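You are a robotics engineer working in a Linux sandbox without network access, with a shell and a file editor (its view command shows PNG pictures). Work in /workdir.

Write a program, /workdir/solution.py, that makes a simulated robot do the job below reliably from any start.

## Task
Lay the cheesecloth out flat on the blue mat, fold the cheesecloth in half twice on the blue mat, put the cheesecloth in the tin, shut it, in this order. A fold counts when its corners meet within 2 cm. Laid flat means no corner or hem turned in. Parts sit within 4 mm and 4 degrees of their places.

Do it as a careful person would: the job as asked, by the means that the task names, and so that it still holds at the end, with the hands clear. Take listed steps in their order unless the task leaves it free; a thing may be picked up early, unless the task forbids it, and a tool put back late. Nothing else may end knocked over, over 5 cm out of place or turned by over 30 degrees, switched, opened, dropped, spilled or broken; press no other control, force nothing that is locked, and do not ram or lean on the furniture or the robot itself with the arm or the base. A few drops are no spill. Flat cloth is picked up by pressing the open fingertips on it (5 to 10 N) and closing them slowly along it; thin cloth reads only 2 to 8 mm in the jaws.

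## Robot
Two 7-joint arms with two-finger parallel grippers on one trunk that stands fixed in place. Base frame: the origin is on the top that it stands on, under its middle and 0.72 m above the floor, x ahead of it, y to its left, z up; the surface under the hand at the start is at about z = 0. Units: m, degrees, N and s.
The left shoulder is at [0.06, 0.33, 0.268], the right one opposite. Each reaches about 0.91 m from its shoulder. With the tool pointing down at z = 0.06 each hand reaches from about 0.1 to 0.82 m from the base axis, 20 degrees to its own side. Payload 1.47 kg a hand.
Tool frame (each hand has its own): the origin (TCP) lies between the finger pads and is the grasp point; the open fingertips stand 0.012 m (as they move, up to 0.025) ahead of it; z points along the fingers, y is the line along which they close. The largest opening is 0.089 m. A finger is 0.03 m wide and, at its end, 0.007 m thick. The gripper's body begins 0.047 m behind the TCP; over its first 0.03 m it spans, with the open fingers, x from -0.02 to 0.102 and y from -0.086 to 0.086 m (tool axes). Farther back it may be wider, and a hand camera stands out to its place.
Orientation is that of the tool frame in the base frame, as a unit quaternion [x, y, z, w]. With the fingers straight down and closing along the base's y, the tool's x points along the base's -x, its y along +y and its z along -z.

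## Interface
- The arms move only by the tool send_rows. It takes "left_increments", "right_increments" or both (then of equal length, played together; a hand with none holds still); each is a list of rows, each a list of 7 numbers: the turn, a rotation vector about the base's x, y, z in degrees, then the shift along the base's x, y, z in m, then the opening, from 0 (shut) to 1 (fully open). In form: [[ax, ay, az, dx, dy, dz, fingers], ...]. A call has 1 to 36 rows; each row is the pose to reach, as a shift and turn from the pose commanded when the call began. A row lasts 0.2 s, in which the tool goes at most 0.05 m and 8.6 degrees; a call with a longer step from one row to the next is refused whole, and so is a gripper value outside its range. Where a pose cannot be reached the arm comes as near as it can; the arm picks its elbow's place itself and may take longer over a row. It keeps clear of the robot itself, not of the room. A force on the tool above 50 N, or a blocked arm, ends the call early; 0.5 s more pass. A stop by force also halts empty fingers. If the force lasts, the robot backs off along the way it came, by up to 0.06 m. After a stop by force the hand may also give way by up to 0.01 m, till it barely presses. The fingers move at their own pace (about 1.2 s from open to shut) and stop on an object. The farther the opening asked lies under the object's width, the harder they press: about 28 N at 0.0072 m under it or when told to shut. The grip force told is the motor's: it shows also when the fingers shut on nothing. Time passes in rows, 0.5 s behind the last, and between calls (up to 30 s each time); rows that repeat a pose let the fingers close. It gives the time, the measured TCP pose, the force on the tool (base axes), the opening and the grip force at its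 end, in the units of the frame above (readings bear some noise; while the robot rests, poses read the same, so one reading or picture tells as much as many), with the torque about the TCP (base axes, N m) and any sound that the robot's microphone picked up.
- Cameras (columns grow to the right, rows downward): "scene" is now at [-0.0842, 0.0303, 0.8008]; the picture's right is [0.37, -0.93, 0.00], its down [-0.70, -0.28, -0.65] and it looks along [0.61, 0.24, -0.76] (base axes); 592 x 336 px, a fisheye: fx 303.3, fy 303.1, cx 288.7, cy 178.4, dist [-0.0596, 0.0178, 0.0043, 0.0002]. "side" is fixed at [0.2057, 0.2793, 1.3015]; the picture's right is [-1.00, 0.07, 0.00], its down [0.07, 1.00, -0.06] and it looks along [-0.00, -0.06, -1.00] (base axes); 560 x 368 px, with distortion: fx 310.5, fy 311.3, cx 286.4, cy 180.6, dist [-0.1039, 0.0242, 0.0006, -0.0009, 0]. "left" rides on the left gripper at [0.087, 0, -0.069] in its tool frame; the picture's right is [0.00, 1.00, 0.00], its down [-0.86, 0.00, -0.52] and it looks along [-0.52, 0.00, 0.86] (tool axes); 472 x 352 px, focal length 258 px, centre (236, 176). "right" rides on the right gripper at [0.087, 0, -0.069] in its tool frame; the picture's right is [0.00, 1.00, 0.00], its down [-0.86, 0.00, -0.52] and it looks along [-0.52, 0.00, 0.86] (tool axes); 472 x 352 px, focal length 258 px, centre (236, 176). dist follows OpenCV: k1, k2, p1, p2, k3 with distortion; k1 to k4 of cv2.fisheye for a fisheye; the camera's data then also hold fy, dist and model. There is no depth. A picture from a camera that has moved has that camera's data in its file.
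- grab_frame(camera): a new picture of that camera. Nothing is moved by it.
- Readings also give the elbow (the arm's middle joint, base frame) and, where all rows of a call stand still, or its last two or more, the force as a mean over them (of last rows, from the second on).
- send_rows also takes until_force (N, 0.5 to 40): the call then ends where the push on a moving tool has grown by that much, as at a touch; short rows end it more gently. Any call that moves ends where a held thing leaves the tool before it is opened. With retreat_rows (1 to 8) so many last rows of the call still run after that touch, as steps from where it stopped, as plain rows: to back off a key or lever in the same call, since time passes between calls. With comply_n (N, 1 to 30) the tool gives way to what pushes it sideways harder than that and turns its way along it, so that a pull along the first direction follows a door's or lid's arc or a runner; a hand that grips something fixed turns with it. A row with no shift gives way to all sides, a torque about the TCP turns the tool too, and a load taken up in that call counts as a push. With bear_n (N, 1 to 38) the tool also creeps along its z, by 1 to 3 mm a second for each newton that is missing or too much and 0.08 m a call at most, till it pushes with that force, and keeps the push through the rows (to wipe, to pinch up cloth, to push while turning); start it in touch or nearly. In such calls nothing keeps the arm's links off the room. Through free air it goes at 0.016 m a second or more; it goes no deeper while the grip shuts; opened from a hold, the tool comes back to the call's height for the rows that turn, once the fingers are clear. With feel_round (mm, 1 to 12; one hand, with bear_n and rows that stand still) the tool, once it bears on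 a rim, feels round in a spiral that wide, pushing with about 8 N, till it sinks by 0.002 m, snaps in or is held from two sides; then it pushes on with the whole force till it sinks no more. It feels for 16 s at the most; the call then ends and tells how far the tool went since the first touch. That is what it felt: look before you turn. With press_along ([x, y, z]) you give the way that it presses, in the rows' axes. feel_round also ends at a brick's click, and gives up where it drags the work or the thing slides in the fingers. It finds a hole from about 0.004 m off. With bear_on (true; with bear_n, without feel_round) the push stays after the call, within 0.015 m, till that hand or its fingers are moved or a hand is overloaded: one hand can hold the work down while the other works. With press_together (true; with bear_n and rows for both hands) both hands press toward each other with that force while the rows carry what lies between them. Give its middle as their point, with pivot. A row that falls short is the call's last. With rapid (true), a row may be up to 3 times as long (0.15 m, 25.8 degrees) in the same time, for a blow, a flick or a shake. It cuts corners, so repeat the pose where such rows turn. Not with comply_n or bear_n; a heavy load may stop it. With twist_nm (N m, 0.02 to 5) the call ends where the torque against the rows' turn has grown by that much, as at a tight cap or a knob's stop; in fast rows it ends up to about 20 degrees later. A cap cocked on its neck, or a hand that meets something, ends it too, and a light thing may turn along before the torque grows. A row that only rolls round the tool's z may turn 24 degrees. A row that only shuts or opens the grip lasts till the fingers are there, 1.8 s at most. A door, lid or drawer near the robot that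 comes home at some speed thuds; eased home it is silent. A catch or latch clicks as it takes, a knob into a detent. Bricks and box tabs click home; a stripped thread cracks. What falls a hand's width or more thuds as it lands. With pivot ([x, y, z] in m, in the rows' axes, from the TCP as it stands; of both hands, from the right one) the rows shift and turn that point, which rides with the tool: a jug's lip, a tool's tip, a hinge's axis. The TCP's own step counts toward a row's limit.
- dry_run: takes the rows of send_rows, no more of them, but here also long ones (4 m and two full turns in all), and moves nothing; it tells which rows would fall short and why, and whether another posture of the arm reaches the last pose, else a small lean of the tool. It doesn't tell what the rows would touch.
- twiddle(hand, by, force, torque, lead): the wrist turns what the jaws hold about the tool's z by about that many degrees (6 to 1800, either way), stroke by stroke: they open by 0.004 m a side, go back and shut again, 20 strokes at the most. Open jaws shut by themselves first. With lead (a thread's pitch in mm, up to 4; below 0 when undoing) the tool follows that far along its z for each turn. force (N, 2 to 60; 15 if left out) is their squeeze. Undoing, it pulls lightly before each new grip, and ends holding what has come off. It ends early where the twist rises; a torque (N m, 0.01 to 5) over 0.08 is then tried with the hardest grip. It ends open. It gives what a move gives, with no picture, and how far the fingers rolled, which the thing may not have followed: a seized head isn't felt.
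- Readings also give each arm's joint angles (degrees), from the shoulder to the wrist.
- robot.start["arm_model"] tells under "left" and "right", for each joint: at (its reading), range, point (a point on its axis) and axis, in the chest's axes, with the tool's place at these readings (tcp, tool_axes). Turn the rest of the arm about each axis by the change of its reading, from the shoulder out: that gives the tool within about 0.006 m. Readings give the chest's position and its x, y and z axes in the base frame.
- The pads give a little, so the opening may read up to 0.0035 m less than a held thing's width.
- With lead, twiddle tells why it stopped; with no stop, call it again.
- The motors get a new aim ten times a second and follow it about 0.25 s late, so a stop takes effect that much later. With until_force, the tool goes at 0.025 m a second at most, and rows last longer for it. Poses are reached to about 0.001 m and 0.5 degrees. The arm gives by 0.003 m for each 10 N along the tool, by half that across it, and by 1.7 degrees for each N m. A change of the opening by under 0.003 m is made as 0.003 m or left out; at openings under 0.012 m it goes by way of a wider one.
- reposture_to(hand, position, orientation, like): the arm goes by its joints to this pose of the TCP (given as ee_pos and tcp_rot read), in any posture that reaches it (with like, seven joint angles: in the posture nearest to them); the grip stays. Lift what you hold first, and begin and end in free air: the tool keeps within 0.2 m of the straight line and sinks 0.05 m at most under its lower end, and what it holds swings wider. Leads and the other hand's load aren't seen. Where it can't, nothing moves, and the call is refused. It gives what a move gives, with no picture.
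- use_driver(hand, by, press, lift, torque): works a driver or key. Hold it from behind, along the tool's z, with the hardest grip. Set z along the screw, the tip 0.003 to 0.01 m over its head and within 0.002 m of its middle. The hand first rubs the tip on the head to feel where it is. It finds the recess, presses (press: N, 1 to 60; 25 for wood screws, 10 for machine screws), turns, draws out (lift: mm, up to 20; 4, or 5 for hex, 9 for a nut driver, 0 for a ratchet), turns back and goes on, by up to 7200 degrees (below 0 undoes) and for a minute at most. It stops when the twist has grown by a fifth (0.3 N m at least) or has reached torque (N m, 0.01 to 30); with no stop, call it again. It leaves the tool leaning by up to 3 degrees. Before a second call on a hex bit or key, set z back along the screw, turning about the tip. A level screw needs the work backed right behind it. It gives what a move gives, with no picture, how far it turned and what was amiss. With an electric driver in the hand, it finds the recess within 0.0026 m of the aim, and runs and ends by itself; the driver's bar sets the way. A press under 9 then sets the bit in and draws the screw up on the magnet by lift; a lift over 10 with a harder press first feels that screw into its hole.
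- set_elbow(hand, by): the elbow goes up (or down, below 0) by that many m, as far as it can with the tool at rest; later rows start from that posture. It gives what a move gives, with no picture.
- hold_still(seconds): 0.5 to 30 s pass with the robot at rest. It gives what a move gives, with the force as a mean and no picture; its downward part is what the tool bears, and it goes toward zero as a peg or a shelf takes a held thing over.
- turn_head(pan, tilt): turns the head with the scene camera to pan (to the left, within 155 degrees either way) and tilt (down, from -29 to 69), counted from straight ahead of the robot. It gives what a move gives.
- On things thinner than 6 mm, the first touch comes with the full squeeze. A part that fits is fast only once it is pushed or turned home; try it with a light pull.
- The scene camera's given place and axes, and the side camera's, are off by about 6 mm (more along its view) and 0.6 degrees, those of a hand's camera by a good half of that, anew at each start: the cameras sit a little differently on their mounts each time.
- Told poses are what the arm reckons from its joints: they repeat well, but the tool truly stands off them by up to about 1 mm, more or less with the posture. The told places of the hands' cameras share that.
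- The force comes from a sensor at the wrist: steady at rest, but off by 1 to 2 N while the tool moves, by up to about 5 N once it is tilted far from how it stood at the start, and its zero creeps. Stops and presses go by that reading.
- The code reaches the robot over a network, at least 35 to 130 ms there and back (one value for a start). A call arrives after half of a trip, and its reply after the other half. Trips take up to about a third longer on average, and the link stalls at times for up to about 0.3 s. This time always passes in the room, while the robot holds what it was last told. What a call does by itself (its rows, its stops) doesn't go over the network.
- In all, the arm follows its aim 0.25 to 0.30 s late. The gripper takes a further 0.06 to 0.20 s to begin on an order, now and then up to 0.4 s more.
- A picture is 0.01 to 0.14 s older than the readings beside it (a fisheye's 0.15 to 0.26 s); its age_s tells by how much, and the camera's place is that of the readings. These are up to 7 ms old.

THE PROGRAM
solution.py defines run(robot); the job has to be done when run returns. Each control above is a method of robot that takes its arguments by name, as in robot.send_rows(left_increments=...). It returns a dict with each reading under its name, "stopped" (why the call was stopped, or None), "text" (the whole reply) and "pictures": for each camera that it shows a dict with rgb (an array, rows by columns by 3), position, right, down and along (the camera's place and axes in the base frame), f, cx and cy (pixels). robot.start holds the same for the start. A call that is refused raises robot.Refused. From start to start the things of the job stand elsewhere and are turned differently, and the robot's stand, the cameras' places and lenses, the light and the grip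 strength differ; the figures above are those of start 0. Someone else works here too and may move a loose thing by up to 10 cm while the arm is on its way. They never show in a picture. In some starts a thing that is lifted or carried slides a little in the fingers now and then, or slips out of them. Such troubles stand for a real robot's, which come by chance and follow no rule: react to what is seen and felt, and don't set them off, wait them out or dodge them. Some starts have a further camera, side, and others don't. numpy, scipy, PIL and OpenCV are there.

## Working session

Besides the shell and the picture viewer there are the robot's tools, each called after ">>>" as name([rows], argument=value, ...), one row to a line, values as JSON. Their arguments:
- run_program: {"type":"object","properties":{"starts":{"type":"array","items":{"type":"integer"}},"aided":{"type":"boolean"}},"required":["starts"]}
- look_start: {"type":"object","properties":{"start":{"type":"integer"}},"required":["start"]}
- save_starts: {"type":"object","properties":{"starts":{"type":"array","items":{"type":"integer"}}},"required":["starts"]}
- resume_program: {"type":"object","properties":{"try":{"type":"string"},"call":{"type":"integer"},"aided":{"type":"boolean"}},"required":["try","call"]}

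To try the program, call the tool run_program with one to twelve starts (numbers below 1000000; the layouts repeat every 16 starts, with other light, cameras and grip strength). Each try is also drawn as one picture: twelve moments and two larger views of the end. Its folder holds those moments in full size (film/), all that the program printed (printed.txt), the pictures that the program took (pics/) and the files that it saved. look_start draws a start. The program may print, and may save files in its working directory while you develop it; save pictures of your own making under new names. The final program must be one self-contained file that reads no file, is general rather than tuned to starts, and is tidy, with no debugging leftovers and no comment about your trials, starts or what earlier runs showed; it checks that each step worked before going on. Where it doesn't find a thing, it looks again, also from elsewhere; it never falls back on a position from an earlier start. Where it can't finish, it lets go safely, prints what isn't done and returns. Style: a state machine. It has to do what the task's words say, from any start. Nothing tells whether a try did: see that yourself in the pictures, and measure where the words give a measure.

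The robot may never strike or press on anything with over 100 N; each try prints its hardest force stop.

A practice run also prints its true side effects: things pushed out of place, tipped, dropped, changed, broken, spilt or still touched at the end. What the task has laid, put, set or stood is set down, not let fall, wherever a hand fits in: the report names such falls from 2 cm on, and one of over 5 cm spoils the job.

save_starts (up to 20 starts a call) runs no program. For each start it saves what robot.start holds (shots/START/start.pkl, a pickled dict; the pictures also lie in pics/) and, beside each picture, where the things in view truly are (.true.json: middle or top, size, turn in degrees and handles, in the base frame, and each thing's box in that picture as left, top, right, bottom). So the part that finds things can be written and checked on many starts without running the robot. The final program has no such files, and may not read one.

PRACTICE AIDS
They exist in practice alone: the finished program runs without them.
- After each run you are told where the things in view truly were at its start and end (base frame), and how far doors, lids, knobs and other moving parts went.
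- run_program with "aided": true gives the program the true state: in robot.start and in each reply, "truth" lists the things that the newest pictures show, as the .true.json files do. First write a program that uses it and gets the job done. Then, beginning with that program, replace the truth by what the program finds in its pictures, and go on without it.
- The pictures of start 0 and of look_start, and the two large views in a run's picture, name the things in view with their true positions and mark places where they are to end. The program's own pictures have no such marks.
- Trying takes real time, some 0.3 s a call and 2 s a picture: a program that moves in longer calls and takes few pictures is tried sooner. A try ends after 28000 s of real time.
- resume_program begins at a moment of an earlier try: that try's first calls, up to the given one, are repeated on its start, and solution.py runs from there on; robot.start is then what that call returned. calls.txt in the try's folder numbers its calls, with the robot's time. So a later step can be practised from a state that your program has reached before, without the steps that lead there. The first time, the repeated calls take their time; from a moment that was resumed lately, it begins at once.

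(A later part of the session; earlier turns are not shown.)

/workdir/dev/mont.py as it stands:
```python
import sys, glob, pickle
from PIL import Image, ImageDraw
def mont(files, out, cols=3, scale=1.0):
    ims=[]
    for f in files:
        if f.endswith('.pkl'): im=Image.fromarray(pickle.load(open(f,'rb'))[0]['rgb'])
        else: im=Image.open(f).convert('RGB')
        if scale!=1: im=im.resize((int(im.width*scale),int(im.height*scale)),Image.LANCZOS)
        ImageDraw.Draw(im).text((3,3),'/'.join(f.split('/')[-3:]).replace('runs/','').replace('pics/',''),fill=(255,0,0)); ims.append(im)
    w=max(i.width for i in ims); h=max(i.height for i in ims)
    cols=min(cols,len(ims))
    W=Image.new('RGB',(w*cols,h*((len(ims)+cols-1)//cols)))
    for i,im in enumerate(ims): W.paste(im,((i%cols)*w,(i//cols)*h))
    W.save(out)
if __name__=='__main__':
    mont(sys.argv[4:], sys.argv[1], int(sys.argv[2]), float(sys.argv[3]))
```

>>> run_program(starts=[0,3,4,5,6,7], aided=true)

```text
start 0: the program ran to its end; ended at 64 s after 35 calls; force stops 0; side effects: none; picture: runs/006_start0/film.png
truly, at the start (base frame, m): cheesecloth middle [0.357, -0.159, 0.017], its own corners [[0.275, -0.187, 0.003], [0.284, -0.099, 0.001], [0.316, -0.063, 0.001], [0.497, -0.163, 0.002]], 32% lying open; blue mat top [0.325, 0.2, 0.003], turned 90.0 degrees; tin top [0.402, 0.54, 0.004], turned 90.0 degrees; tin lid middle [0.073, 0.624, 0.02], turned 43.0 degrees
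truly, at the end (base frame, m): cheesecloth middle [0.347, 0.278, 0.015], its own corners [[0.533, 0.28, 0.004], [0.398, 0.329, 0.005], [0.268, 0.304, 0.004], [0.365, 0.275, 0.031]], 33% lying open; blue mat top [0.325, 0.2, 0.003], turned 90.0 degrees; tin top [0.402, 0.54, 0.004], turned 90.0 degrees; tin lid middle [0.073, 0.624, 0.02], turned 43.0 degrees; tin middle [0.402, 0.54, 0.025], turned 90.0 degrees
  pinch {'right': (0.0, [0.4741, -0.1617, 0.0259], [0.0, -0.5, 6.7])} 4.6
  MISSED right Pose([0.4742, -0.1616, 0.0572],-181.6,[0.5, 0.1]) Pose([0.4719, -0.1627, 0.0518],-181.6,[-0.0, -0.1]) [22.0, 12.7, 0.2, 133.9, -0.3, 33.4, 24.0]
  pinch {'right': (0.0, [0.4738, -0.1599, 0.026], [-0.2, 0.0, 6.6])} 4.4
  MISSED right Pose([0.4742, -0.1597, 0.0568],-181.6,[0.2, 0.2]) Pose([0.4716, -0.1606, 0.0522],-181.7,[0.1, 0.2]) [21.8, 12.6, 0.6, 134.0, 0.0, 33.2, 23.9]
  pinch {'right': (0.0, [0.4729, -0.1614, 0.0259], [-0.1, 0.3, 6.7])} 3.8
  MISSED right Pose([0.4733, -0.1614, 0.0568],-181.7,[0.2, 0.3]) Pose([0.4716, -0.1619, 0.0523],-181.7,[-0.2, 0.1]) [21.5, 12.7, 0.7, 133.8, 0.0, 33.6, 23.8]
  pinch {'left': (0.0072, [0.323, -0.0806, 0.0278], [-0.9, -0.4, 5.7])} 3.6
[41.8] pinched: gaps 7.2 24.9 own [[0.278, -0.186, 0.014], [0.259, -0.103, 0.001], [0.316, -0.066, 0.001], [0.507, -0.162, 0.001]] open 0.33 top 0.05
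  MISSED left Pose([0.3231, -0.0806, 0.1078],-66.7,[0.3, -0.0]) Pose([0.3226, -0.0789, 0.1035],-66.7,[0.2, 0.3]) [56.7, 12.9, 0.8, 122.9, -0.7, 44.4, 171.2]
[48.6] hang: gaps 2.3 24.9 own [[0.518, 0.236, 0.003], [0.382, 0.221, 0.061], [0.447, 0.296, 0.255], [0.445, 0.258, 0.127]] open 0.14 top 0.329
[ 0.2 -0.1 -0.4] [ 0.1  0.  -0.1]
stretch [0.4655 0.285  0.34  ] [ 0.465  -0.0057  0.3408] [ 0.1 -0.4 -0.3] [ 0.1 -0.1 -0.1]
[50.7] hang: gaps 2.3 24.9 own [[0.52, 0.232, 0.002], [0.383, 0.273, 0.061], [0.449, 0.321, 0.255], [0.455, 0.279, 0.127]] open 0.14 top 0.328
[64.0] laid: gaps 88.7 88.7 own [[0.533, 0.28, 0.004], [0.398, 0.329, 0.005], [0.268, 0.304, 0.004], [0.365, 0.275, 0.031]] open 0.33 top 0.041
405.3808083534241

start 3: the program ran to its end; ended at 84 s after 36 calls; force stops 0; side effects: none; picture: runs/006_start3/film.png
truly, at the start (base frame, m): cheesecloth middle [0.307, -0.122, 0.019], its own corners [[0.234, -0.184, 0.001], [0.236, -0.085, 0.001], [0.239, -0.028, 0.008], [0.46, -0.141, 0.002]], 37% lying open; blue mat top [0.275, 0.25, 0.003], turned 90.0 degrees; tin top [0.352, 0.59, 0.004], turned 90.0 degrees; tin lid middle [0.002, 0.628, 0.02], turned 73.0 degrees; tin middle [0.352, 0.59, 0.025], turned 90.0 degrees
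truly, at the end (base frame, m): cheesecloth middle [0.334, 0.329, 0.014], its own corners [[0.449, 0.243, 0.004], [0.34, 0.472, 0.01], [0.175, 0.361, 0.013], [0.433, 0.301, 0.027]], 43% lying open; blue mat top [0.275, 0.25, 0.003], turned 90.0 degrees; tin top [0.352, 0.59, 0.004], turned 90.0 degrees; tin lid middle [0.002, 0.628, 0.02], turned 73.0 degrees; tin middle [0.352, 0.59, 0.025], turned 90.0 degrees
  pinch {'right': (0.0, [0.4361, -0.1364, 0.0259], [-0.6, 1.1, 6.0])} 3.3
  MISSED right Pose([0.4361, -0.1363, 0.0566],-186.9,[0.1, 0.2]) Pose([0.4347, -0.138, 0.0524],-186.9,[0.1, 0.2]) [33.6, 9.1, -6.3, 139.2, 2.1, 31.6, 32.4]
  pinch {'right': (0.0, [0.4376, -0.1391, 0.0257], [-0.2, -0.6, 7.5])} 8.9
  MISSED right Pose([0.4376, -0.139, 0.0568],-187.1,[0.2, -0.0]) Pose([0.436, -0.1402, 0.0517],-187.1,[0.1, -0.2]) [33.1, 9.3, -6.1, 138.9, 1.5, 31.8, 32.9]
  pinch {'right': (0.0, [0.4364, -0.1396, 0.0259], [-0.5, 0.1, 6.8])} 5.5
  MISSED right Pose([0.4365, -0.1392, 0.0568],-187.3,[0.1, 0.1]) Pose([0.4338, -0.1409, 0.0523],-187.2,[-0.1, 0.0]) [32.6, 8.9, -5.6, 139.3, 1.7, 31.9, 32.8]
  pinch {'left': (0.0035, [0.2588, -0.0358, 0.0262], [-1.2, 0.5, 7.9])} 8.7
[53.3] pinched: gaps 3.5 24.9 own [[0.234, -0.184, 0.001], [0.231, -0.088, 0.001], [0.244, -0.027, 0.0], [0.473, -0.144, 0.001]] open 0.39 top 0.061
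  MISSED left Pose([0.2588, -0.0358, 0.1062],-413.9,[-0.1, -0.2]) Pose([0.2583, -0.0334, 0.1025],-413.9,[-0.2, -0.1]) [54.0, 0.9, 7.4, 138.7, 0.0, 40.4, -172.6]
[67.7] hang: gaps 1.7 24.9 own [[0.46, 0.233, 0.01], [0.422, 0.243, 0.096], [0.423, 0.269, 0.302], [0.45, 0.222, 0.042]] open 0.11 top 0.328
[-0.1  0.4 -0.1] [ 0.1 -0.4  0. ]
stretch [0.4147 0.2851 0.3405] [ 0.4157 -0.0056  0.3391] [-0.2  0.2 -0.1] [0.2 0.  0. ]
[69.9] hang: gaps 1.7 24.9 own [[0.464, 0.227, 0.007], [0.417, 0.265, 0.096], [0.424, 0.294, 0.302], [0.448, 0.235, 0.043]] open 0.12 top 0.328
[83.8] laid: gaps 88.7 88.7 own [[0.449, 0.243, 0.004], [0.34, 0.472, 0.01], [0.175, 0.361, 0.013], [0.433, 0.301, 0.027]] open 0.43 top 0.039
519.0388016700745

start 4: the program ran to its end; ended at 56 s after 22 calls; force stops 0; side effects: none; picture: runs/006_start4/film.png
truly, at the start (base frame, m): cheesecloth middle [0.307, -0.13, 0.018], its own corners [[0.217, -0.14, 0.001], [0.213, -0.053, 0.001], [0.297, -0.02, 0.001], [0.443, -0.204, 0.001]], 36% lying open; blue mat top [0.325, 0.25, 0.003], turned 90.0 degrees; tin top [0.402, 0.59, 0.004], turned 90.0 degrees; tin lid middle [-0.012, 0.582, 0.02], turned 94.0 degrees; tin middle [0.402, 0.59, 0.025], turned 90.0 degrees
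truly, at the end (base frame, m): cheesecloth middle [0.38, 0.326, 0.011], its own corners [[0.569, 0.379, 0.001], [0.366, 0.301, 0.004], [0.225, 0.374, 0.004], [0.428, 0.389, 0.004]], 40% lying open; blue mat top [0.325, 0.25, 0.003], turned 90.0 degrees; tin top [0.402, 0.59, 0.004], turned 90.0 degrees; tin lid middle [-0.012, 0.582, 0.02], turned 94.0 degrees; tin middle [0.402, 0.59, 0.025], turned 90.0 degrees
  pinch {'right': (0.0017, [0.4214, -0.1911, 0.0262], [-0.5, -0.9, 7.0])} 8.0
  pinch {'left': (0.002, [0.3005, -0.0376, 0.0273], [-0.5, 1.5, 8.5])} 9.1
[31.9] pinched: gaps 2.0 1.7 own [[0.217, -0.14, 0.002], [0.213, -0.053, 0.001], [0.308, -0.021, 0.001], [0.446, -0.208, 0.001]] open 0.32 top 0.056
  MISSED left Pose([0.3005, -0.0376, 0.1073],-84.6,[0.2, -0.6]) Pose([0.2999, -0.0364, 0.103],-84.6,[0.1, -0.4]) [55.4, 4.7, 1.3, 134.1, 0.1, 40.8, 152.0]
[39.5] hang: gaps 2.0 0.0 own [[0.531, 0.252, 0.001], [0.405, 0.24, 0.063], [0.477, 0.279, 0.282], [0.448, 0.271, 0.095]] open 0.13 top 0.328
[ 0.  -0.2  0. ] [0.  0.1 0.1]
stretch [0.4644 0.2849 0.3397] [ 0.4659 -0.0053  0.3395] [ 0.7 -0.1 -0.3] [-0.1  0.4  0.1]
[41.6] hang: gaps 2.0 0.0 own [[0.53, 0.243, 0.003], [0.408, 0.293, 0.065], [0.477, 0.302, 0.282], [0.46, 0.294, 0.094]] open 0.14 top 0.328
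  note: ['right hand out of reach, approached as far as the arm can: row 3 (row 3: the arm is stretched; short by 0.008 m and 1.0 degrees)']
  MISSED left Pose([0.575, 0.3521, 0.265],-150.0,[0.0, 0.0]) Pose([0.5749, 0.3513, 0.3352],-150.3,[0.4, -0.0]) [31.1, 8.5, -36.8, 91.0, 5.2, 81.8, 23.5]
  MISSED right Pose([0.575, 0.0679, 0.265],-210.0,[0.0, 0.0]) Pose([0.5685, 0.064, 0.3354],-210.5,[0.0, 0.0]) [35.7, 52.9, 11.3, 19.3, -9.5, 108.0, 70.1]
[55.5] laid: gaps 88.4 88.4 own [[0.569, 0.379, 0.001], [0.366, 0.301, 0.004], [0.225, 0.374, 0.004], [0.428, 0.389, 0.004]] open 0.4 top 0.035
400.53989362716675

start 5: the program ran to its end; ended at 66 s after 27 calls; force stops 0; side effects: none; picture: runs/006_start5/film.png
truly, at the start (base frame, m): cheesecloth middle [0.374, -0.121, 0.015], its own corners [[0.289, -0.142, 0.009], [0.271, -0.061, 0.001], [0.341, -0.014, 0.001], [0.516, -0.133, 0.012]], 34% lying open; blue mat top [0.325, 0.25, 0.003], turned 90.0 degrees; tin top [0.402, 0.59, 0.004], turned 90.0 degrees; tin lid middle [0.088, 0.622, 0.02], turned 164.0 degrees
truly, at the end (base frame, m): cheesecloth middle [0.372, 0.335, 0.008], its own corners [[0.548, 0.287, 0.001], [0.485, 0.379, 0.008], [0.272, 0.382, 0.004], [0.403, 0.381, 0.007]], 48% lying open; blue mat top [0.325, 0.25, 0.003], turned 90.0 degrees; tin top [0.402, 0.59, 0.004], turned 90.0 degrees; tin lid middle [0.088, 0.622, 0.02], turned 164.0 degrees; tin middle [0.402, 0.59, 0.025], turned 90.0 degrees
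  pinch {'right': (0.0, [0.492, -0.1303, 0.026], [-0.7, 0.2, 6.8])} 3.5
  MISSED right Pose([0.4922, -0.1299, 0.057],-184.9,[0.0, 0.3]) Pose([0.49, -0.1307, 0.0526],-184.8,[0.0, 0.0]) [25.3, 16.9, -0.4, 127.5, 0.2, 35.5, 29.5]
  pinch {'right': (0.0012, [0.4965, -0.1285, 0.0262], [0.3, 0.1, 7.0])} 13.4
  pinch {'left': (0.0029, [0.347, -0.032, 0.0267], [-0.1, -0.3, 6.9])} 8.0
[42.6] pinched: gaps 2.9 1.2 own [[0.292, -0.142, 0.012], [0.268, -0.065, 0.001], [0.342, -0.014, 0.001], [0.528, -0.126, 0.001]] open 0.32 top 0.054
  MISSED left Pose([0.347, -0.0322, 0.1067],-72.8,[0.0, -0.6]) Pose([0.3459, -0.0304, 0.1019],-72.8,[-0.2, -0.4]) [44.9, 8.6, 6.6, 129.2, -0.9, 42.0, 159.4]
  MISSED right Pose([0.4965, -0.1284, 0.1062],-184.8,[0.5, 0.2]) Pose([0.4945, -0.1295, 0.1021],-184.8,[0.1, -0.0]) [25.1, 11.6, -0.3, 125.0, 0.0, 43.3, 29.6]
[50.7] hang: gaps 1.7 0.7 own [[0.395, 0.193, 0.004], [0.448, 0.29, 0.041], [0.453, 0.29, 0.255], [0.504, 0.285, 0.142]] open 0.13 top 0.325
[ 0.   0.  -0.2] [ 0.  -0.2  0.1]
stretch [0.465 0.285 0.34 ] [ 0.4657 -0.0055  0.3405] [ 0.  -0.1  0. ] [-0.2  0.2  0. ]
[52.8] hang: gaps 1.7 0.7 own [[0.401, 0.2, 0.004], [0.446, 0.313, 0.041], [0.451, 0.316, 0.256], [0.488, 0.314, 0.141]] open 0.15 top 0.325
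  note: ['right hand out of reach, approached as far as the arm can: row 3 (row 3: the arm is stretched; short by 0.006 m and 1.0 degrees)']
  MISSED left Pose([0.575, 0.3522, 0.265],-150.0,[0.0, 0.0]) Pose([0.575, 0.3522, 0.3347],-149.9,[-0.1, -0.1]) [19.9, 8.1, -24.6, 90.5, 3.5, 82.2, 25.1]
  MISSED right Pose([0.575, 0.0678, 0.265],-210.0,[0.0, 0.0]) Pose([0.5696, 0.0646, 0.3345],-210.7,[-0.0, 0.3]) [35.7, 49.3, 7.5, 26.2, -5.6, 104.6, 70.0]
[66.0] laid: gaps 88.8 88.8 own [[0.548, 0.287, 0.001], [0.485, 0.379, 0.008], [0.272, 0.382, 0.004], [0.403, 0.381, 0.007]] open 0.48 top 0.029
452.98996472358704

start 6: the program ran to its end; ended at 71 s after 35 calls; force stops 0; side effects: none; picture: runs/006_start6/film.png
truly, at the start (base frame, m): cheesecloth middle [0.391, -0.155, 0.019], its own corners [[0.297, -0.158, 0.002], [0.332, -0.068, 0.001], [0.385, -0.034, 0.001], [0.516, -0.242, 0.001]], 36% lying open; blue mat top [0.325, 0.2, 0.003], turned 90.0 degrees; tin top [0.402, 0.54, 0.004], turned 90.0 degrees; tin lid middle [0.097, 0.535, 0.02], turned 104.0 degrees
truly, at the end (base frame, m): cheesecloth middle [0.371, 0.285, 0.014], its own corners [[0.438, 0.169, 0.004], [0.45, 0.296, 0.011], [0.255, 0.306, 0.022], [0.463, 0.287, 0.009]], 33% lying open; blue mat top [0.325, 0.2, 0.003], turned 90.0 degrees; tin top [0.402, 0.54, 0.004], turned 90.0 degrees; tin lid middle [0.097, 0.535, 0.02], turned 104.0 degrees; tin middle [0.402, 0.54, 0.025], turned 90.0 degrees
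  pinch {'right': (0.0, [0.4971, -0.228, 0.0258], [0.2, -0.2, 5.8])} 4.0
  MISSED right Pose([0.4974, -0.2278, 0.0569],-214.6,[0.5, 0.1]) Pose([0.4956, -0.2283, 0.0528],-214.6,[0.2, -0.1]) [13.2, 12.9, -0.1, 133.6, -0.1, 33.3, 47.8]
  pinch {'right': (0.0, [0.4963, -0.2291, 0.0259], [-0.7, -0.3, 7.4])} 4.8
  MISSED right Pose([0.4966, -0.229, 0.0569],-215.0,[0.5, -0.0]) Pose([0.494, -0.2299, 0.0522],-215.0,[0.1, -0.0]) [13.3, 12.8, -0.3, 133.8, -0.1, 33.3, 48.2]
  pinch {'right': (0.0, [0.4942, -0.2297, 0.0257], [-1.7, -0.1, 8.2])} 4.4
  MISSED right Pose([0.495, -0.2295, 0.0567],-214.6,[0.0, -0.3]) Pose([0.4922, -0.2301, 0.0517],-214.4,[-0.1, -0.3]) [13.4, 12.6, -0.3, 134.2, -0.4, 33.4, 47.9]
  pinch {'left': (0.0044, [0.3871, -0.0528, 0.0268], [0.3, -1.3, 7.1])} 8.3
[47.3] pinched: gaps 4.4 24.8 own [[0.297, -0.158, 0.004], [0.304, -0.069, 0.001], [0.386, -0.035, 0.009], [0.525, -0.248, 0.001]] open 0.37 top 0.056
  MISSED left Pose([0.3871, -0.0528, 0.1068],-87.1,[0.6, -0.2]) Pose([0.3862, -0.0508, 0.1022],-87.1,[0.2, 0.0]) [48.4, 15.3, 1.1, 119.8, -0.7, 44.8, 142.9]
[54.4] hang: gaps 2.4 24.8 own [[0.464, 0.123, 0.005], [0.383, 0.315, 0.082], [0.479, 0.274, 0.322], [0.442, 0.306, 0.069]] open 0.15 top 0.329
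[ 0.1 -0.1 -0.2] [-0.1  0.  -0.1]
stretch [0.4652 0.2849 0.3401] [ 0.4655 -0.006   0.3401] [-0.2 -0.2 -0.2] [0.2 0.4 0.3]
[56.6] hang: gaps 2.4 24.8 own [[0.466, 0.13, 0.005], [0.453, 0.341, 0.075], [0.479, 0.298, 0.323], [0.474, 0.31, 0.066]] open 0.17 top 0.33
[70.4] laid: gaps 88.8 88.8 own [[0.438, 0.169, 0.004], [0.45, 0.296, 0.011], [0.255, 0.306, 0.022], [0.463, 0.287, 0.009]] open 0.33 top 0.042
444.9264860153198

start 7: the program ran to its end; ended at 67 s after 32 calls; force stops 0; side effects: none; picture: runs/006_start7/film.png
truly, at the start (base frame, m): cheesecloth middle [0.321, -0.179, 0.015], its own corners [[0.231, -0.191, 0.003], [0.227, -0.106, 0.001], [0.303, -0.061, 0.001], [0.462, -0.234, 0.001]], 35% lying open; blue mat top [0.275, 0.25, 0.003], turned 90.0 degrees; tin top [0.352, 0.59, 0.004], turned 90.0 degrees; tin lid middle [0.025, 0.585, 0.02], turned 125.0 degrees; tin middle [0.352, 0.59, 0.025], turned 90.0 degrees
truly, at the end (base frame, m): cheesecloth middle [0.32, 0.326, 0.013], its own corners [[0.425, 0.221, 0.004], [0.389, 0.407, 0.016], [0.179, 0.371, 0.015], [0.373, 0.42, 0.015]], 38% lying open; blue mat top [0.275, 0.25, 0.003], turned 90.0 degrees; tin top [0.352, 0.59, 0.004], turned 90.0 degrees; tin lid middle [0.025, 0.585, 0.02], turned 125.0 degrees; tin middle [0.352, 0.59, 0.025], turned 90.0 degrees
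  pinch {'right': (0.0, [0.4407, -0.2235, 0.026], [-0.3, -0.1, 7.4])} 4.6
  MISSED right Pose([0.4409, -0.2235, 0.057],-201.2,[0.2, -0.0]) Pose([0.4379, -0.2243, 0.0522],-201.2,[0.2, -0.0]) [16.5, 4.7, -0.9, 145.1, -0.1, 30.0, 36.9]
  pinch {'right': (0.0, [0.4413, -0.2236, 0.0259], [-0.7, -0.4, 7.4])} 4.6
  MISSED right Pose([0.4416, -0.2237, 0.0569],-201.6,[0.1, -0.1]) Pose([0.4391, -0.2245, 0.0515],-201.4,[0.1, -0.1]) [16.3, 5.1, -0.7, 144.7, -0.2, 30.2, 37.2]
  pinch {'right': (0.0007, [0.4394, -0.2207, 0.0261], [0.1, 0.5, 7.2])} 8.0
  pinch {'left': (0.005, [0.3068, -0.0809, 0.0268], [0.0, -0.1, 6.9])} 4.2
[42.9] pinched: gaps 5.0 0.7 own [[0.232, -0.19, 0.007], [0.225, -0.109, 0.001], [0.306, -0.064, 0.001], [0.472, -0.237, 0.001]] open 0.33 top 0.053
  MISSED left Pose([0.3068, -0.0809, 0.1068],-80.8,[0.2, -0.6]) Pose([0.3055, -0.0794, 0.1029],-80.8,[-0.1, -0.2]) [57.0, 11.4, 2.0, 125.2, -0.3, 43.3, 158.4]
[51.4] hang: gaps 4.3 0.3 own [[0.43, 0.158, 0.004], [0.393, 0.269, 0.063], [0.427, 0.27, 0.314], [0.388, 0.262, 0.081]] open 0.14 top 0.329
[-0.1 -0.2  0.1] [ 0.1  0.4 -0.4]
stretch [0.4147 0.2848 0.3401] [ 0.4142 -0.0058  0.341 ] [ 0.1  0.  -0.2] [ 0.3  0.3 -0.1]
[53.4] hang: gaps 4.3 0.3 own [[0.43, 0.159, 0.005], [0.4, 0.303, 0.064], [0.427, 0.295, 0.314], [0.394, 0.295, 0.082]] open 0.15 top 0.328
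[67.0] laid: gaps 88.4 88.8 own [[0.425, 0.221, 0.004], [0.389, 0.407, 0.016], [0.179, 0.371, 0.015], [0.373, 0.42, 0.015]] open 0.38 top 0.032
436.28886365890503
```

```bash
cd /workdir; cat runs/006_start0/kin.log;  python3 dev/mont.py pics/a.png 3 1.3 runs/006_start*/p*laid*.pkl; python3 dev/mont.py pics/b.png 3 1 runs/006_start*/p*hang*.pkl
```

```text
goto left Pose([0.36, 0.25, 0.25],-180.0,[0.0, 0.0]) [14.0, -33.0, 1.0, 143.0, 1.0, 70.0, 14.0] [12.9, -32.4, 1.6, 142.8, 1.0, 69.8, 13.8] [-0.0499, 0.3539, 0.5438] 2.9
goto right Pose([0.472, -0.1623, 0.127],-181.6,[0.0, 0.0]) [23.0, 3.0, -1.0, 131.0, 0.0, 46.0, 24.0] [27.0, 3.3, -4.8, 131.0, 0.3, 45.7, 23.6] [0.1229, -0.3031, 0.558] 3.9
right Pose([0.472, -0.1623, 0.027],-181.6,[0.0, 0.0]) [27.0, 16.0, -4.0, 134.0, 2.0, 29.0, 22.0] [22.0, 16.4, 0.1, 134.2, -0.2, 29.4, 23.9] [0.181, -0.274, 0.534] [0.1829, -0.28, 0.5342]
right Pose([0.4742, -0.1616, 0.0572],-181.6,[0.5, 0.1]) [22.0, 12.0, 0.0, 134.0, -0.0, 34.0, 24.0] [22.0, 12.7, 0.2, 133.9, -0.3, 33.4, 24.0] [0.165, -0.288, 0.543] [0.167, -0.2871, 0.542]
right Pose([0.472, -0.1611, 0.027],-181.6,[0.0, 0.0]) [22.0, 16.0, 0.0, 134.0, -0.0, 29.0, 24.0] [22.0, 16.6, 0.3, 133.9, -0.4, 29.6, 24.3] [0.184, -0.28, 0.534] [0.1841, -0.2791, 0.534]
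right Pose([0.4742, -0.1597, 0.0568],-181.6,[0.2, 0.2]) [22.0, 12.0, 1.0, 133.0, 0.0, 34.0, 24.0] [21.8, 12.6, 0.6, 134.0, 0.0, 33.2, 23.9] [0.166, -0.287, 0.543] [0.167, -0.287, 0.5419]
right Pose([0.471, -0.162, 0.027],-181.6,[0.0, 0.0]) [22.0, 16.0, 0.0, 134.0, -0.0, 29.0, 24.0] [21.5, 16.5, 0.6, 133.9, 0.0, 29.9, 23.7] [0.183, -0.28, 0.534] [0.1839, -0.2812, 0.534]
right Pose([0.4733, -0.1614, 0.0568],-181.7,[0.2, 0.3]) [21.0, 12.0, 1.0, 134.0, 0.0, 34.0, 24.0] [21.5, 12.7, 0.7, 133.8, 0.0, 33.6, 23.8] [0.165, -0.288, 0.543] [0.1671, -0.287, 0.5419]
goto left Pose([0.3231, -0.0796, 0.127],-66.9,[0.0, 0.0]) [57.0, 11.0, -0.0, 122.0, 0.0, 48.0, 170.0] [56.2, 10.5, 1.1, 121.8, 0.0, 47.6, 170.3] [0.118, 0.2421, 0.547] 4.0
left Pose([0.3231, -0.0796, 0.027],-66.9,[0.0, 0.0]) [56.0, 22.0, 1.0, 125.0, -1.0, 33.0, 171.0] [56.4, 22.2, 0.9, 124.6, -0.7, 33.5, 171.0] [0.148, 0.197, 0.519] [0.1479, 0.197, 0.519]
left Pose([0.3231, -0.0806, 0.1078],-66.7,[0.3, -0.0]) [56.0, 13.0, 1.0, 123.0, -1.0, 45.0, 171.0] [56.7, 12.9, 0.8, 122.9, -0.7, 44.4, 171.2] [0.123, 0.234, 0.543] [0.1228, 0.2319, 0.5419]
right Pose([0.4716, -0.1619, 0.1322],-181.7,[-0.2, 0.1]) [21.0, 3.0, 1.0, 130.0, 0.0, 47.0, 24.0] [21.2, 2.7, 0.9, 130.7, 0.2, 46.7, 23.7] [0.122, -0.305, 0.558] [0.122, -0.305, 0.5581]
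left Pose([0.395, 0.1, 0.25],-135.0,[0.0, 0.0]) [45.0, -13.0, -10.0, 127.0, -2.0, 66.0, 82.0] [44.4, -12.9, -9.1, 126.6, -2.3, 66.3, 81.4] [0.055, 0.348, 0.565] [0.055, 0.3471, 0.5651]
right Pose([0.435, -0.1, 0.25],-225.0,[0.0, 0.0]) [25.0, -6.0, 6.0, 120.0, 1.0, 66.0, 76.0] [24.6, -6.3, 6.8, 120.2, 0.6, 66.2, 75.7] [0.075, -0.317, 0.565] [0.0747, -0.3161, 0.5651]
left Pose([0.465, 0.26, 0.34],-135.0,[0.0, 0.0]) [36.0, -14.0, -23.0, 112.0, -6.0, 81.0, 60.0] [36.9, -14.5, -23.5, 112.2, -5.8, 81.1, 59.9] [0.051, 0.362, 0.564] [0.0511, 0.363, 0.5642]
right Pose([0.465, 0.02, 0.34],-225.0,[0.0, 0.0]) [30.0, 12.0, 12.0, 84.0, -3.0, 84.0, 88.0] [30.1, 11.8, 12.3, 84.3, -2.2, 84.1, 87.5] [0.15, -0.265, 0.544] [0.1502, -0.2651, 0.5439]
left Pose([0.4649, 0.2849, 0.3404],-135.0,[0.0, 0.0]) [36.0, -16.0, -25.0, 113.0, -7.0, 81.0, 57.0] [35.4, -15.4, -25.1, 112.9, -6.5, 81.2, 57.1] [0.047, 0.367, 0.563] [0.047, 0.3671, 0.563]
right Pose([0.4649, -0.0055, 0.3398],-225.0,[-0.2, 0.2]) [28.0, 8.0, 11.0, 89.0, -1.0, 83.0, 85.0] [28.3, 8.3, 11.3, 88.5, -1.3, 83.3, 84.8] [0.137, -0.277, 0.55] [0.1371, -0.277, 0.55]
left Pose([0.575, 0.3024, 0.265],-150.0,[0.0, 0.0]) [34.0, 9.0, -33.0, 102.0, 5.0, 71.0, 29.0] [31.4, 8.8, -30.5, 101.5, 4.8, 71.1, 29.9] [0.15, 0.304, 0.551] [0.15, 0.306, 0.551]
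right Pose([0.575, 0.0177, 0.265],-210.0,[0.0, 0.0]) [27.0, 31.0, 11.0, 69.0, -6.0, 80.0, 67.0] [26.7, 31.2, 11.0, 68.9, -5.9, 80.5, 67.1] [0.23, -0.234, 0.492] [0.23, -0.2331, 0.492]
left Pose([0.2456, 0.3024, 0.0357],-150.0,[-25.0, 0.0]) [33.0, -11.0, -29.0, 164.0, -3.0, 51.0, 39.0] [34.6, -11.5, -30.4, 164.0, -4.4, 50.6, 39.3] [0.066, 0.357, 0.564] [0.0629, 0.36, 0.5641]
right Pose([0.2456, 0.0177, 0.0357],-210.0,[-25.0, 0.0]) [30.0, 18.0, 23.0, 131.0, 17.0, 49.0, 70.0] [30.4, 18.0, 22.6, 131.3, 16.8, 48.8, 70.0] [0.169, -0.244, 0.532] [0.1669, -0.2429, 0.5319]
left Pose([0.2461, 0.3023, 0.1169],-150.2,[-24.5, 0.1]) [32.0, -29.0, -27.0, 160.0, -9.0, 71.0, 45.0] [30.7, -28.6, -25.7, 159.9, -8.3, 70.8, 44.7] [-0.011, 0.403, 0.548] [-0.0129, 0.4001, 0.5481]
right Pose([0.2456, 0.0173, 0.1157],-210.0,[-24.8, -0.2]) [29.0, 7.0, 24.0, 129.0, 19.0, 62.0, 71.0] [29.0, 6.9, 23.5, 129.1, 18.9, 61.5, 71.1] [0.123, -0.271, 0.553] [0.1229, -0.2711, 0.5529]
left Pose([0.4, 0.45, 0.2],-180.0,[0.0, 0.0]) [29.0, -28.0, -45.0, 140.0, -22.0, 62.0, -1.0] [30.3, -27.5, -45.4, 139.9, -21.9, 62.3, -0.9] [-0.011, 0.413, 0.545] [-0.01, 0.414, 0.5451]
right Pose([0.345, 0.0611, 0.316],-90.0,[-0.0, 31.1]) [32.0, -16.0, 13.0, 127.0, 33.0, 50.0, -63.0] [32.3, -15.8, 12.6, 127.1, 33.0, 49.8, -62.4] [0.028, -0.337, 0.564] [0.0281, -0.337, 0.5641]
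```

```bash
cd /workdir; ls runs/006_start[045]/*.pkl; python3 dev/mont.py pics/b.png 4 1 runs/006_start[0457]/p*miss*right.pkl runs/006_start[457]/p*pinch*right.pkl; cat runs/006_start4/calls.txt | head -12
```

```text
runs/006_start0/p001_miss_right.pkl
runs/006_start0/p002_miss_right.pkl
runs/006_start0/p003_miss_right.pkl
runs/006_start0/p004_pinch_right.pkl
runs/006_start0/p005_pinch_left.pkl
runs/006_start0/p006_hang_scene.pkl
runs/006_start0/p007_hang_scene.pkl
runs/006_start0/p008_laid_right.pkl
runs/006_start4/p001_pinch_right.pkl
runs/006_start4/p002_pinch_left.pkl
runs/006_start4/p003_hang_scene.pkl
runs/006_start4/p004_hang_scene.pkl
runs/006_start4/p005_laid_right.pkl
runs/006_start5/p001_miss_right.pkl
runs/006_start5/p002_pinch_right.pkl
runs/006_start5/p003_pinch_left.pkl
runs/006_start5/p004_hang_scene.pkl
runs/006_start5/p005_hang_scene.pkl
runs/006_start5/p006_laid_right.pkl
1 3.3 s reposture_to
2 7.8 s reposture_to
3 9.5 s send_rows
4 17.5 s send_rows
5 17.6 s grab_frame
6 21.2 s reposture_to
7 22.8 s send_rows
8 31.9 s send_rows
9 32.0 s grab_frame
10 33.5 s turn_head
11 35.1 s send_rows
12 37.2 s send_rows
```

View /workdir/pics/b.png

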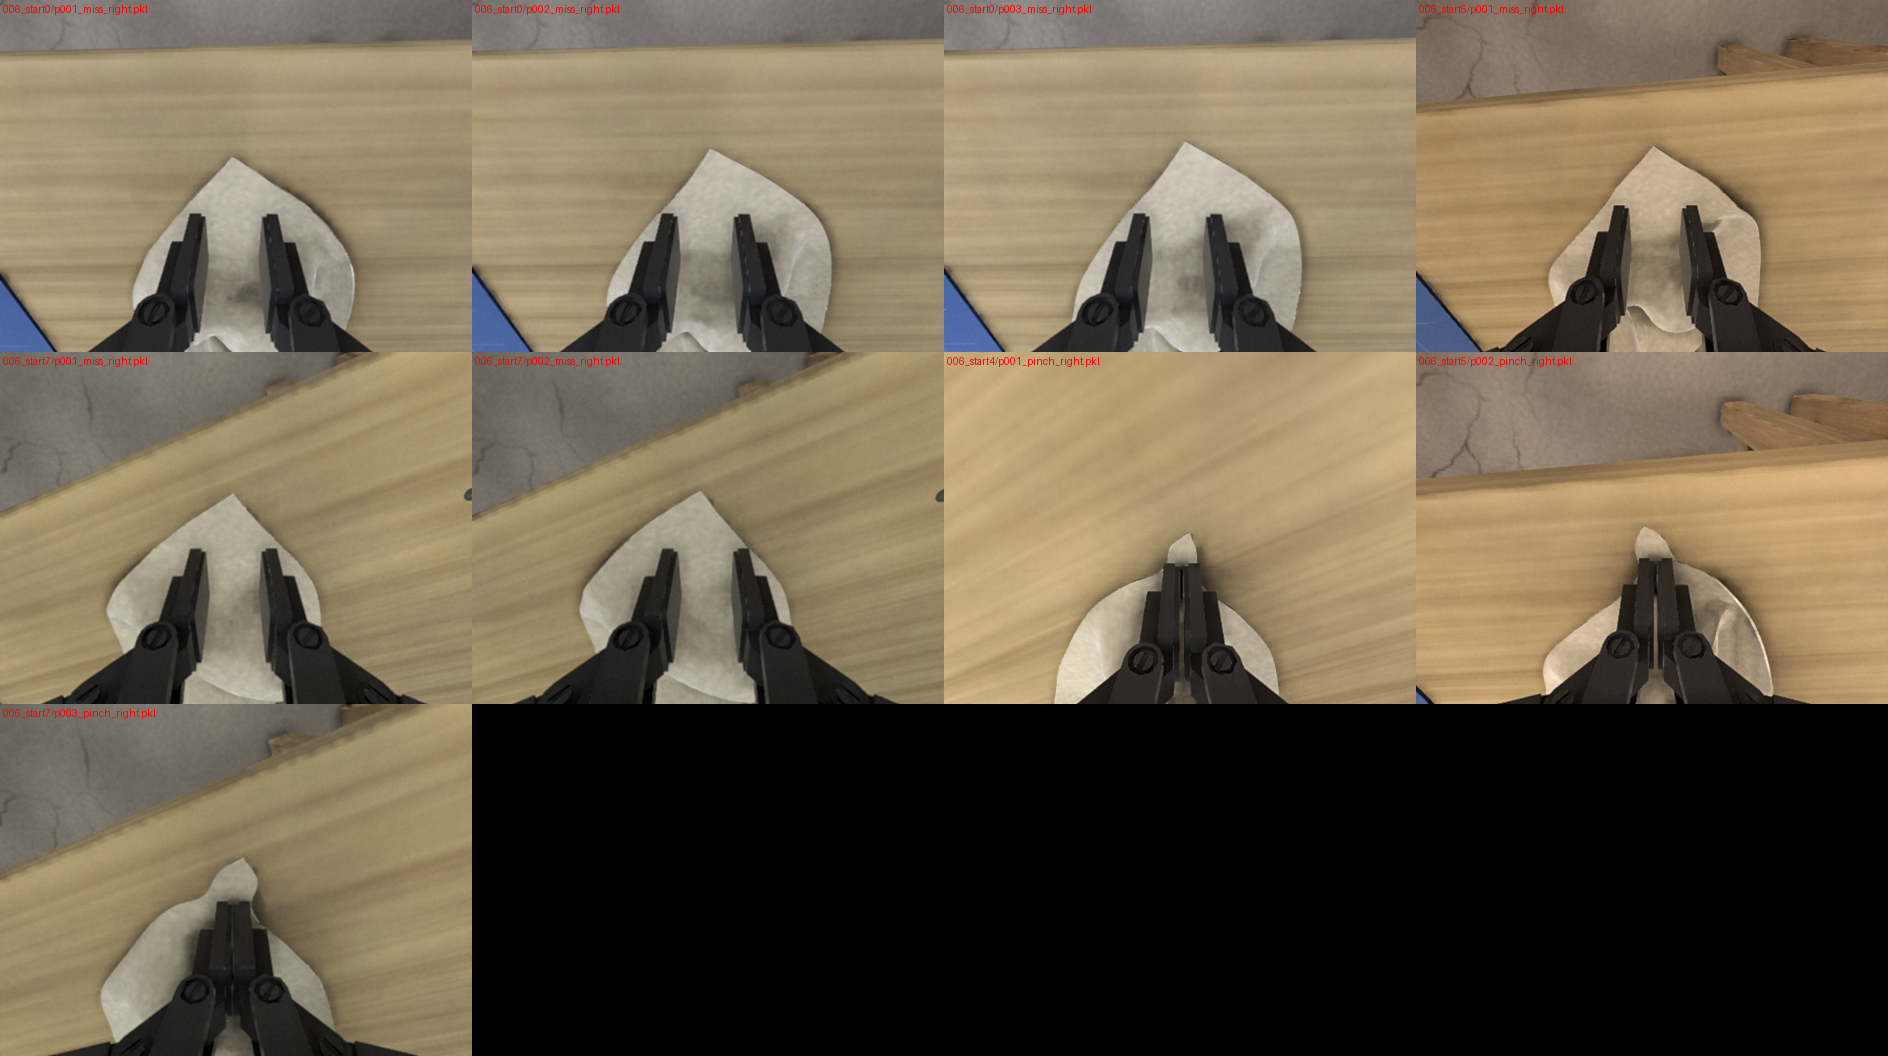

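```bash
cd /workdir; cat > dev/t1.py <<'E'
import pickle,glob,numpy as np,cv2
fs=sorted(glob.glob('runs/003_start*/p001*.pkl'))[:6]+sorted(glob.glob('runs/005_start[135]*/p*laid*.pkl'))[1:3]
rows=[]
for f in fs:
    p,_=pickle.load(open(f,'rb')); im=cv2.GaussianBlur(p['rgb'].astype(np.float32),(0,0),0.7)+4
    L=np.log(im); u=L[...,2]-0.5*(L[...,0]+L[...,1]); v=L[...,0]-L[...,1]
    a=np.clip((u+0.7)/0.9*255,0,255); b=np.clip((v+0.05)/0.35*255,0,255)
    rows.append(np.vstack([p['rgb'][...,::-1],cv2.applyColorMap(a.astype(np.uint8),cv2.COLORMAP_TURBO),cv2.applyColorMap(b.astype(np.uint8),cv2.COLORMAP_TURBO)]))
cv2.imwrite('pics/a.png',np.hstack([rows[i] for i in (0,1,5,6)]))
E
python3 dev/t1.py
```

```text
(no output)
```

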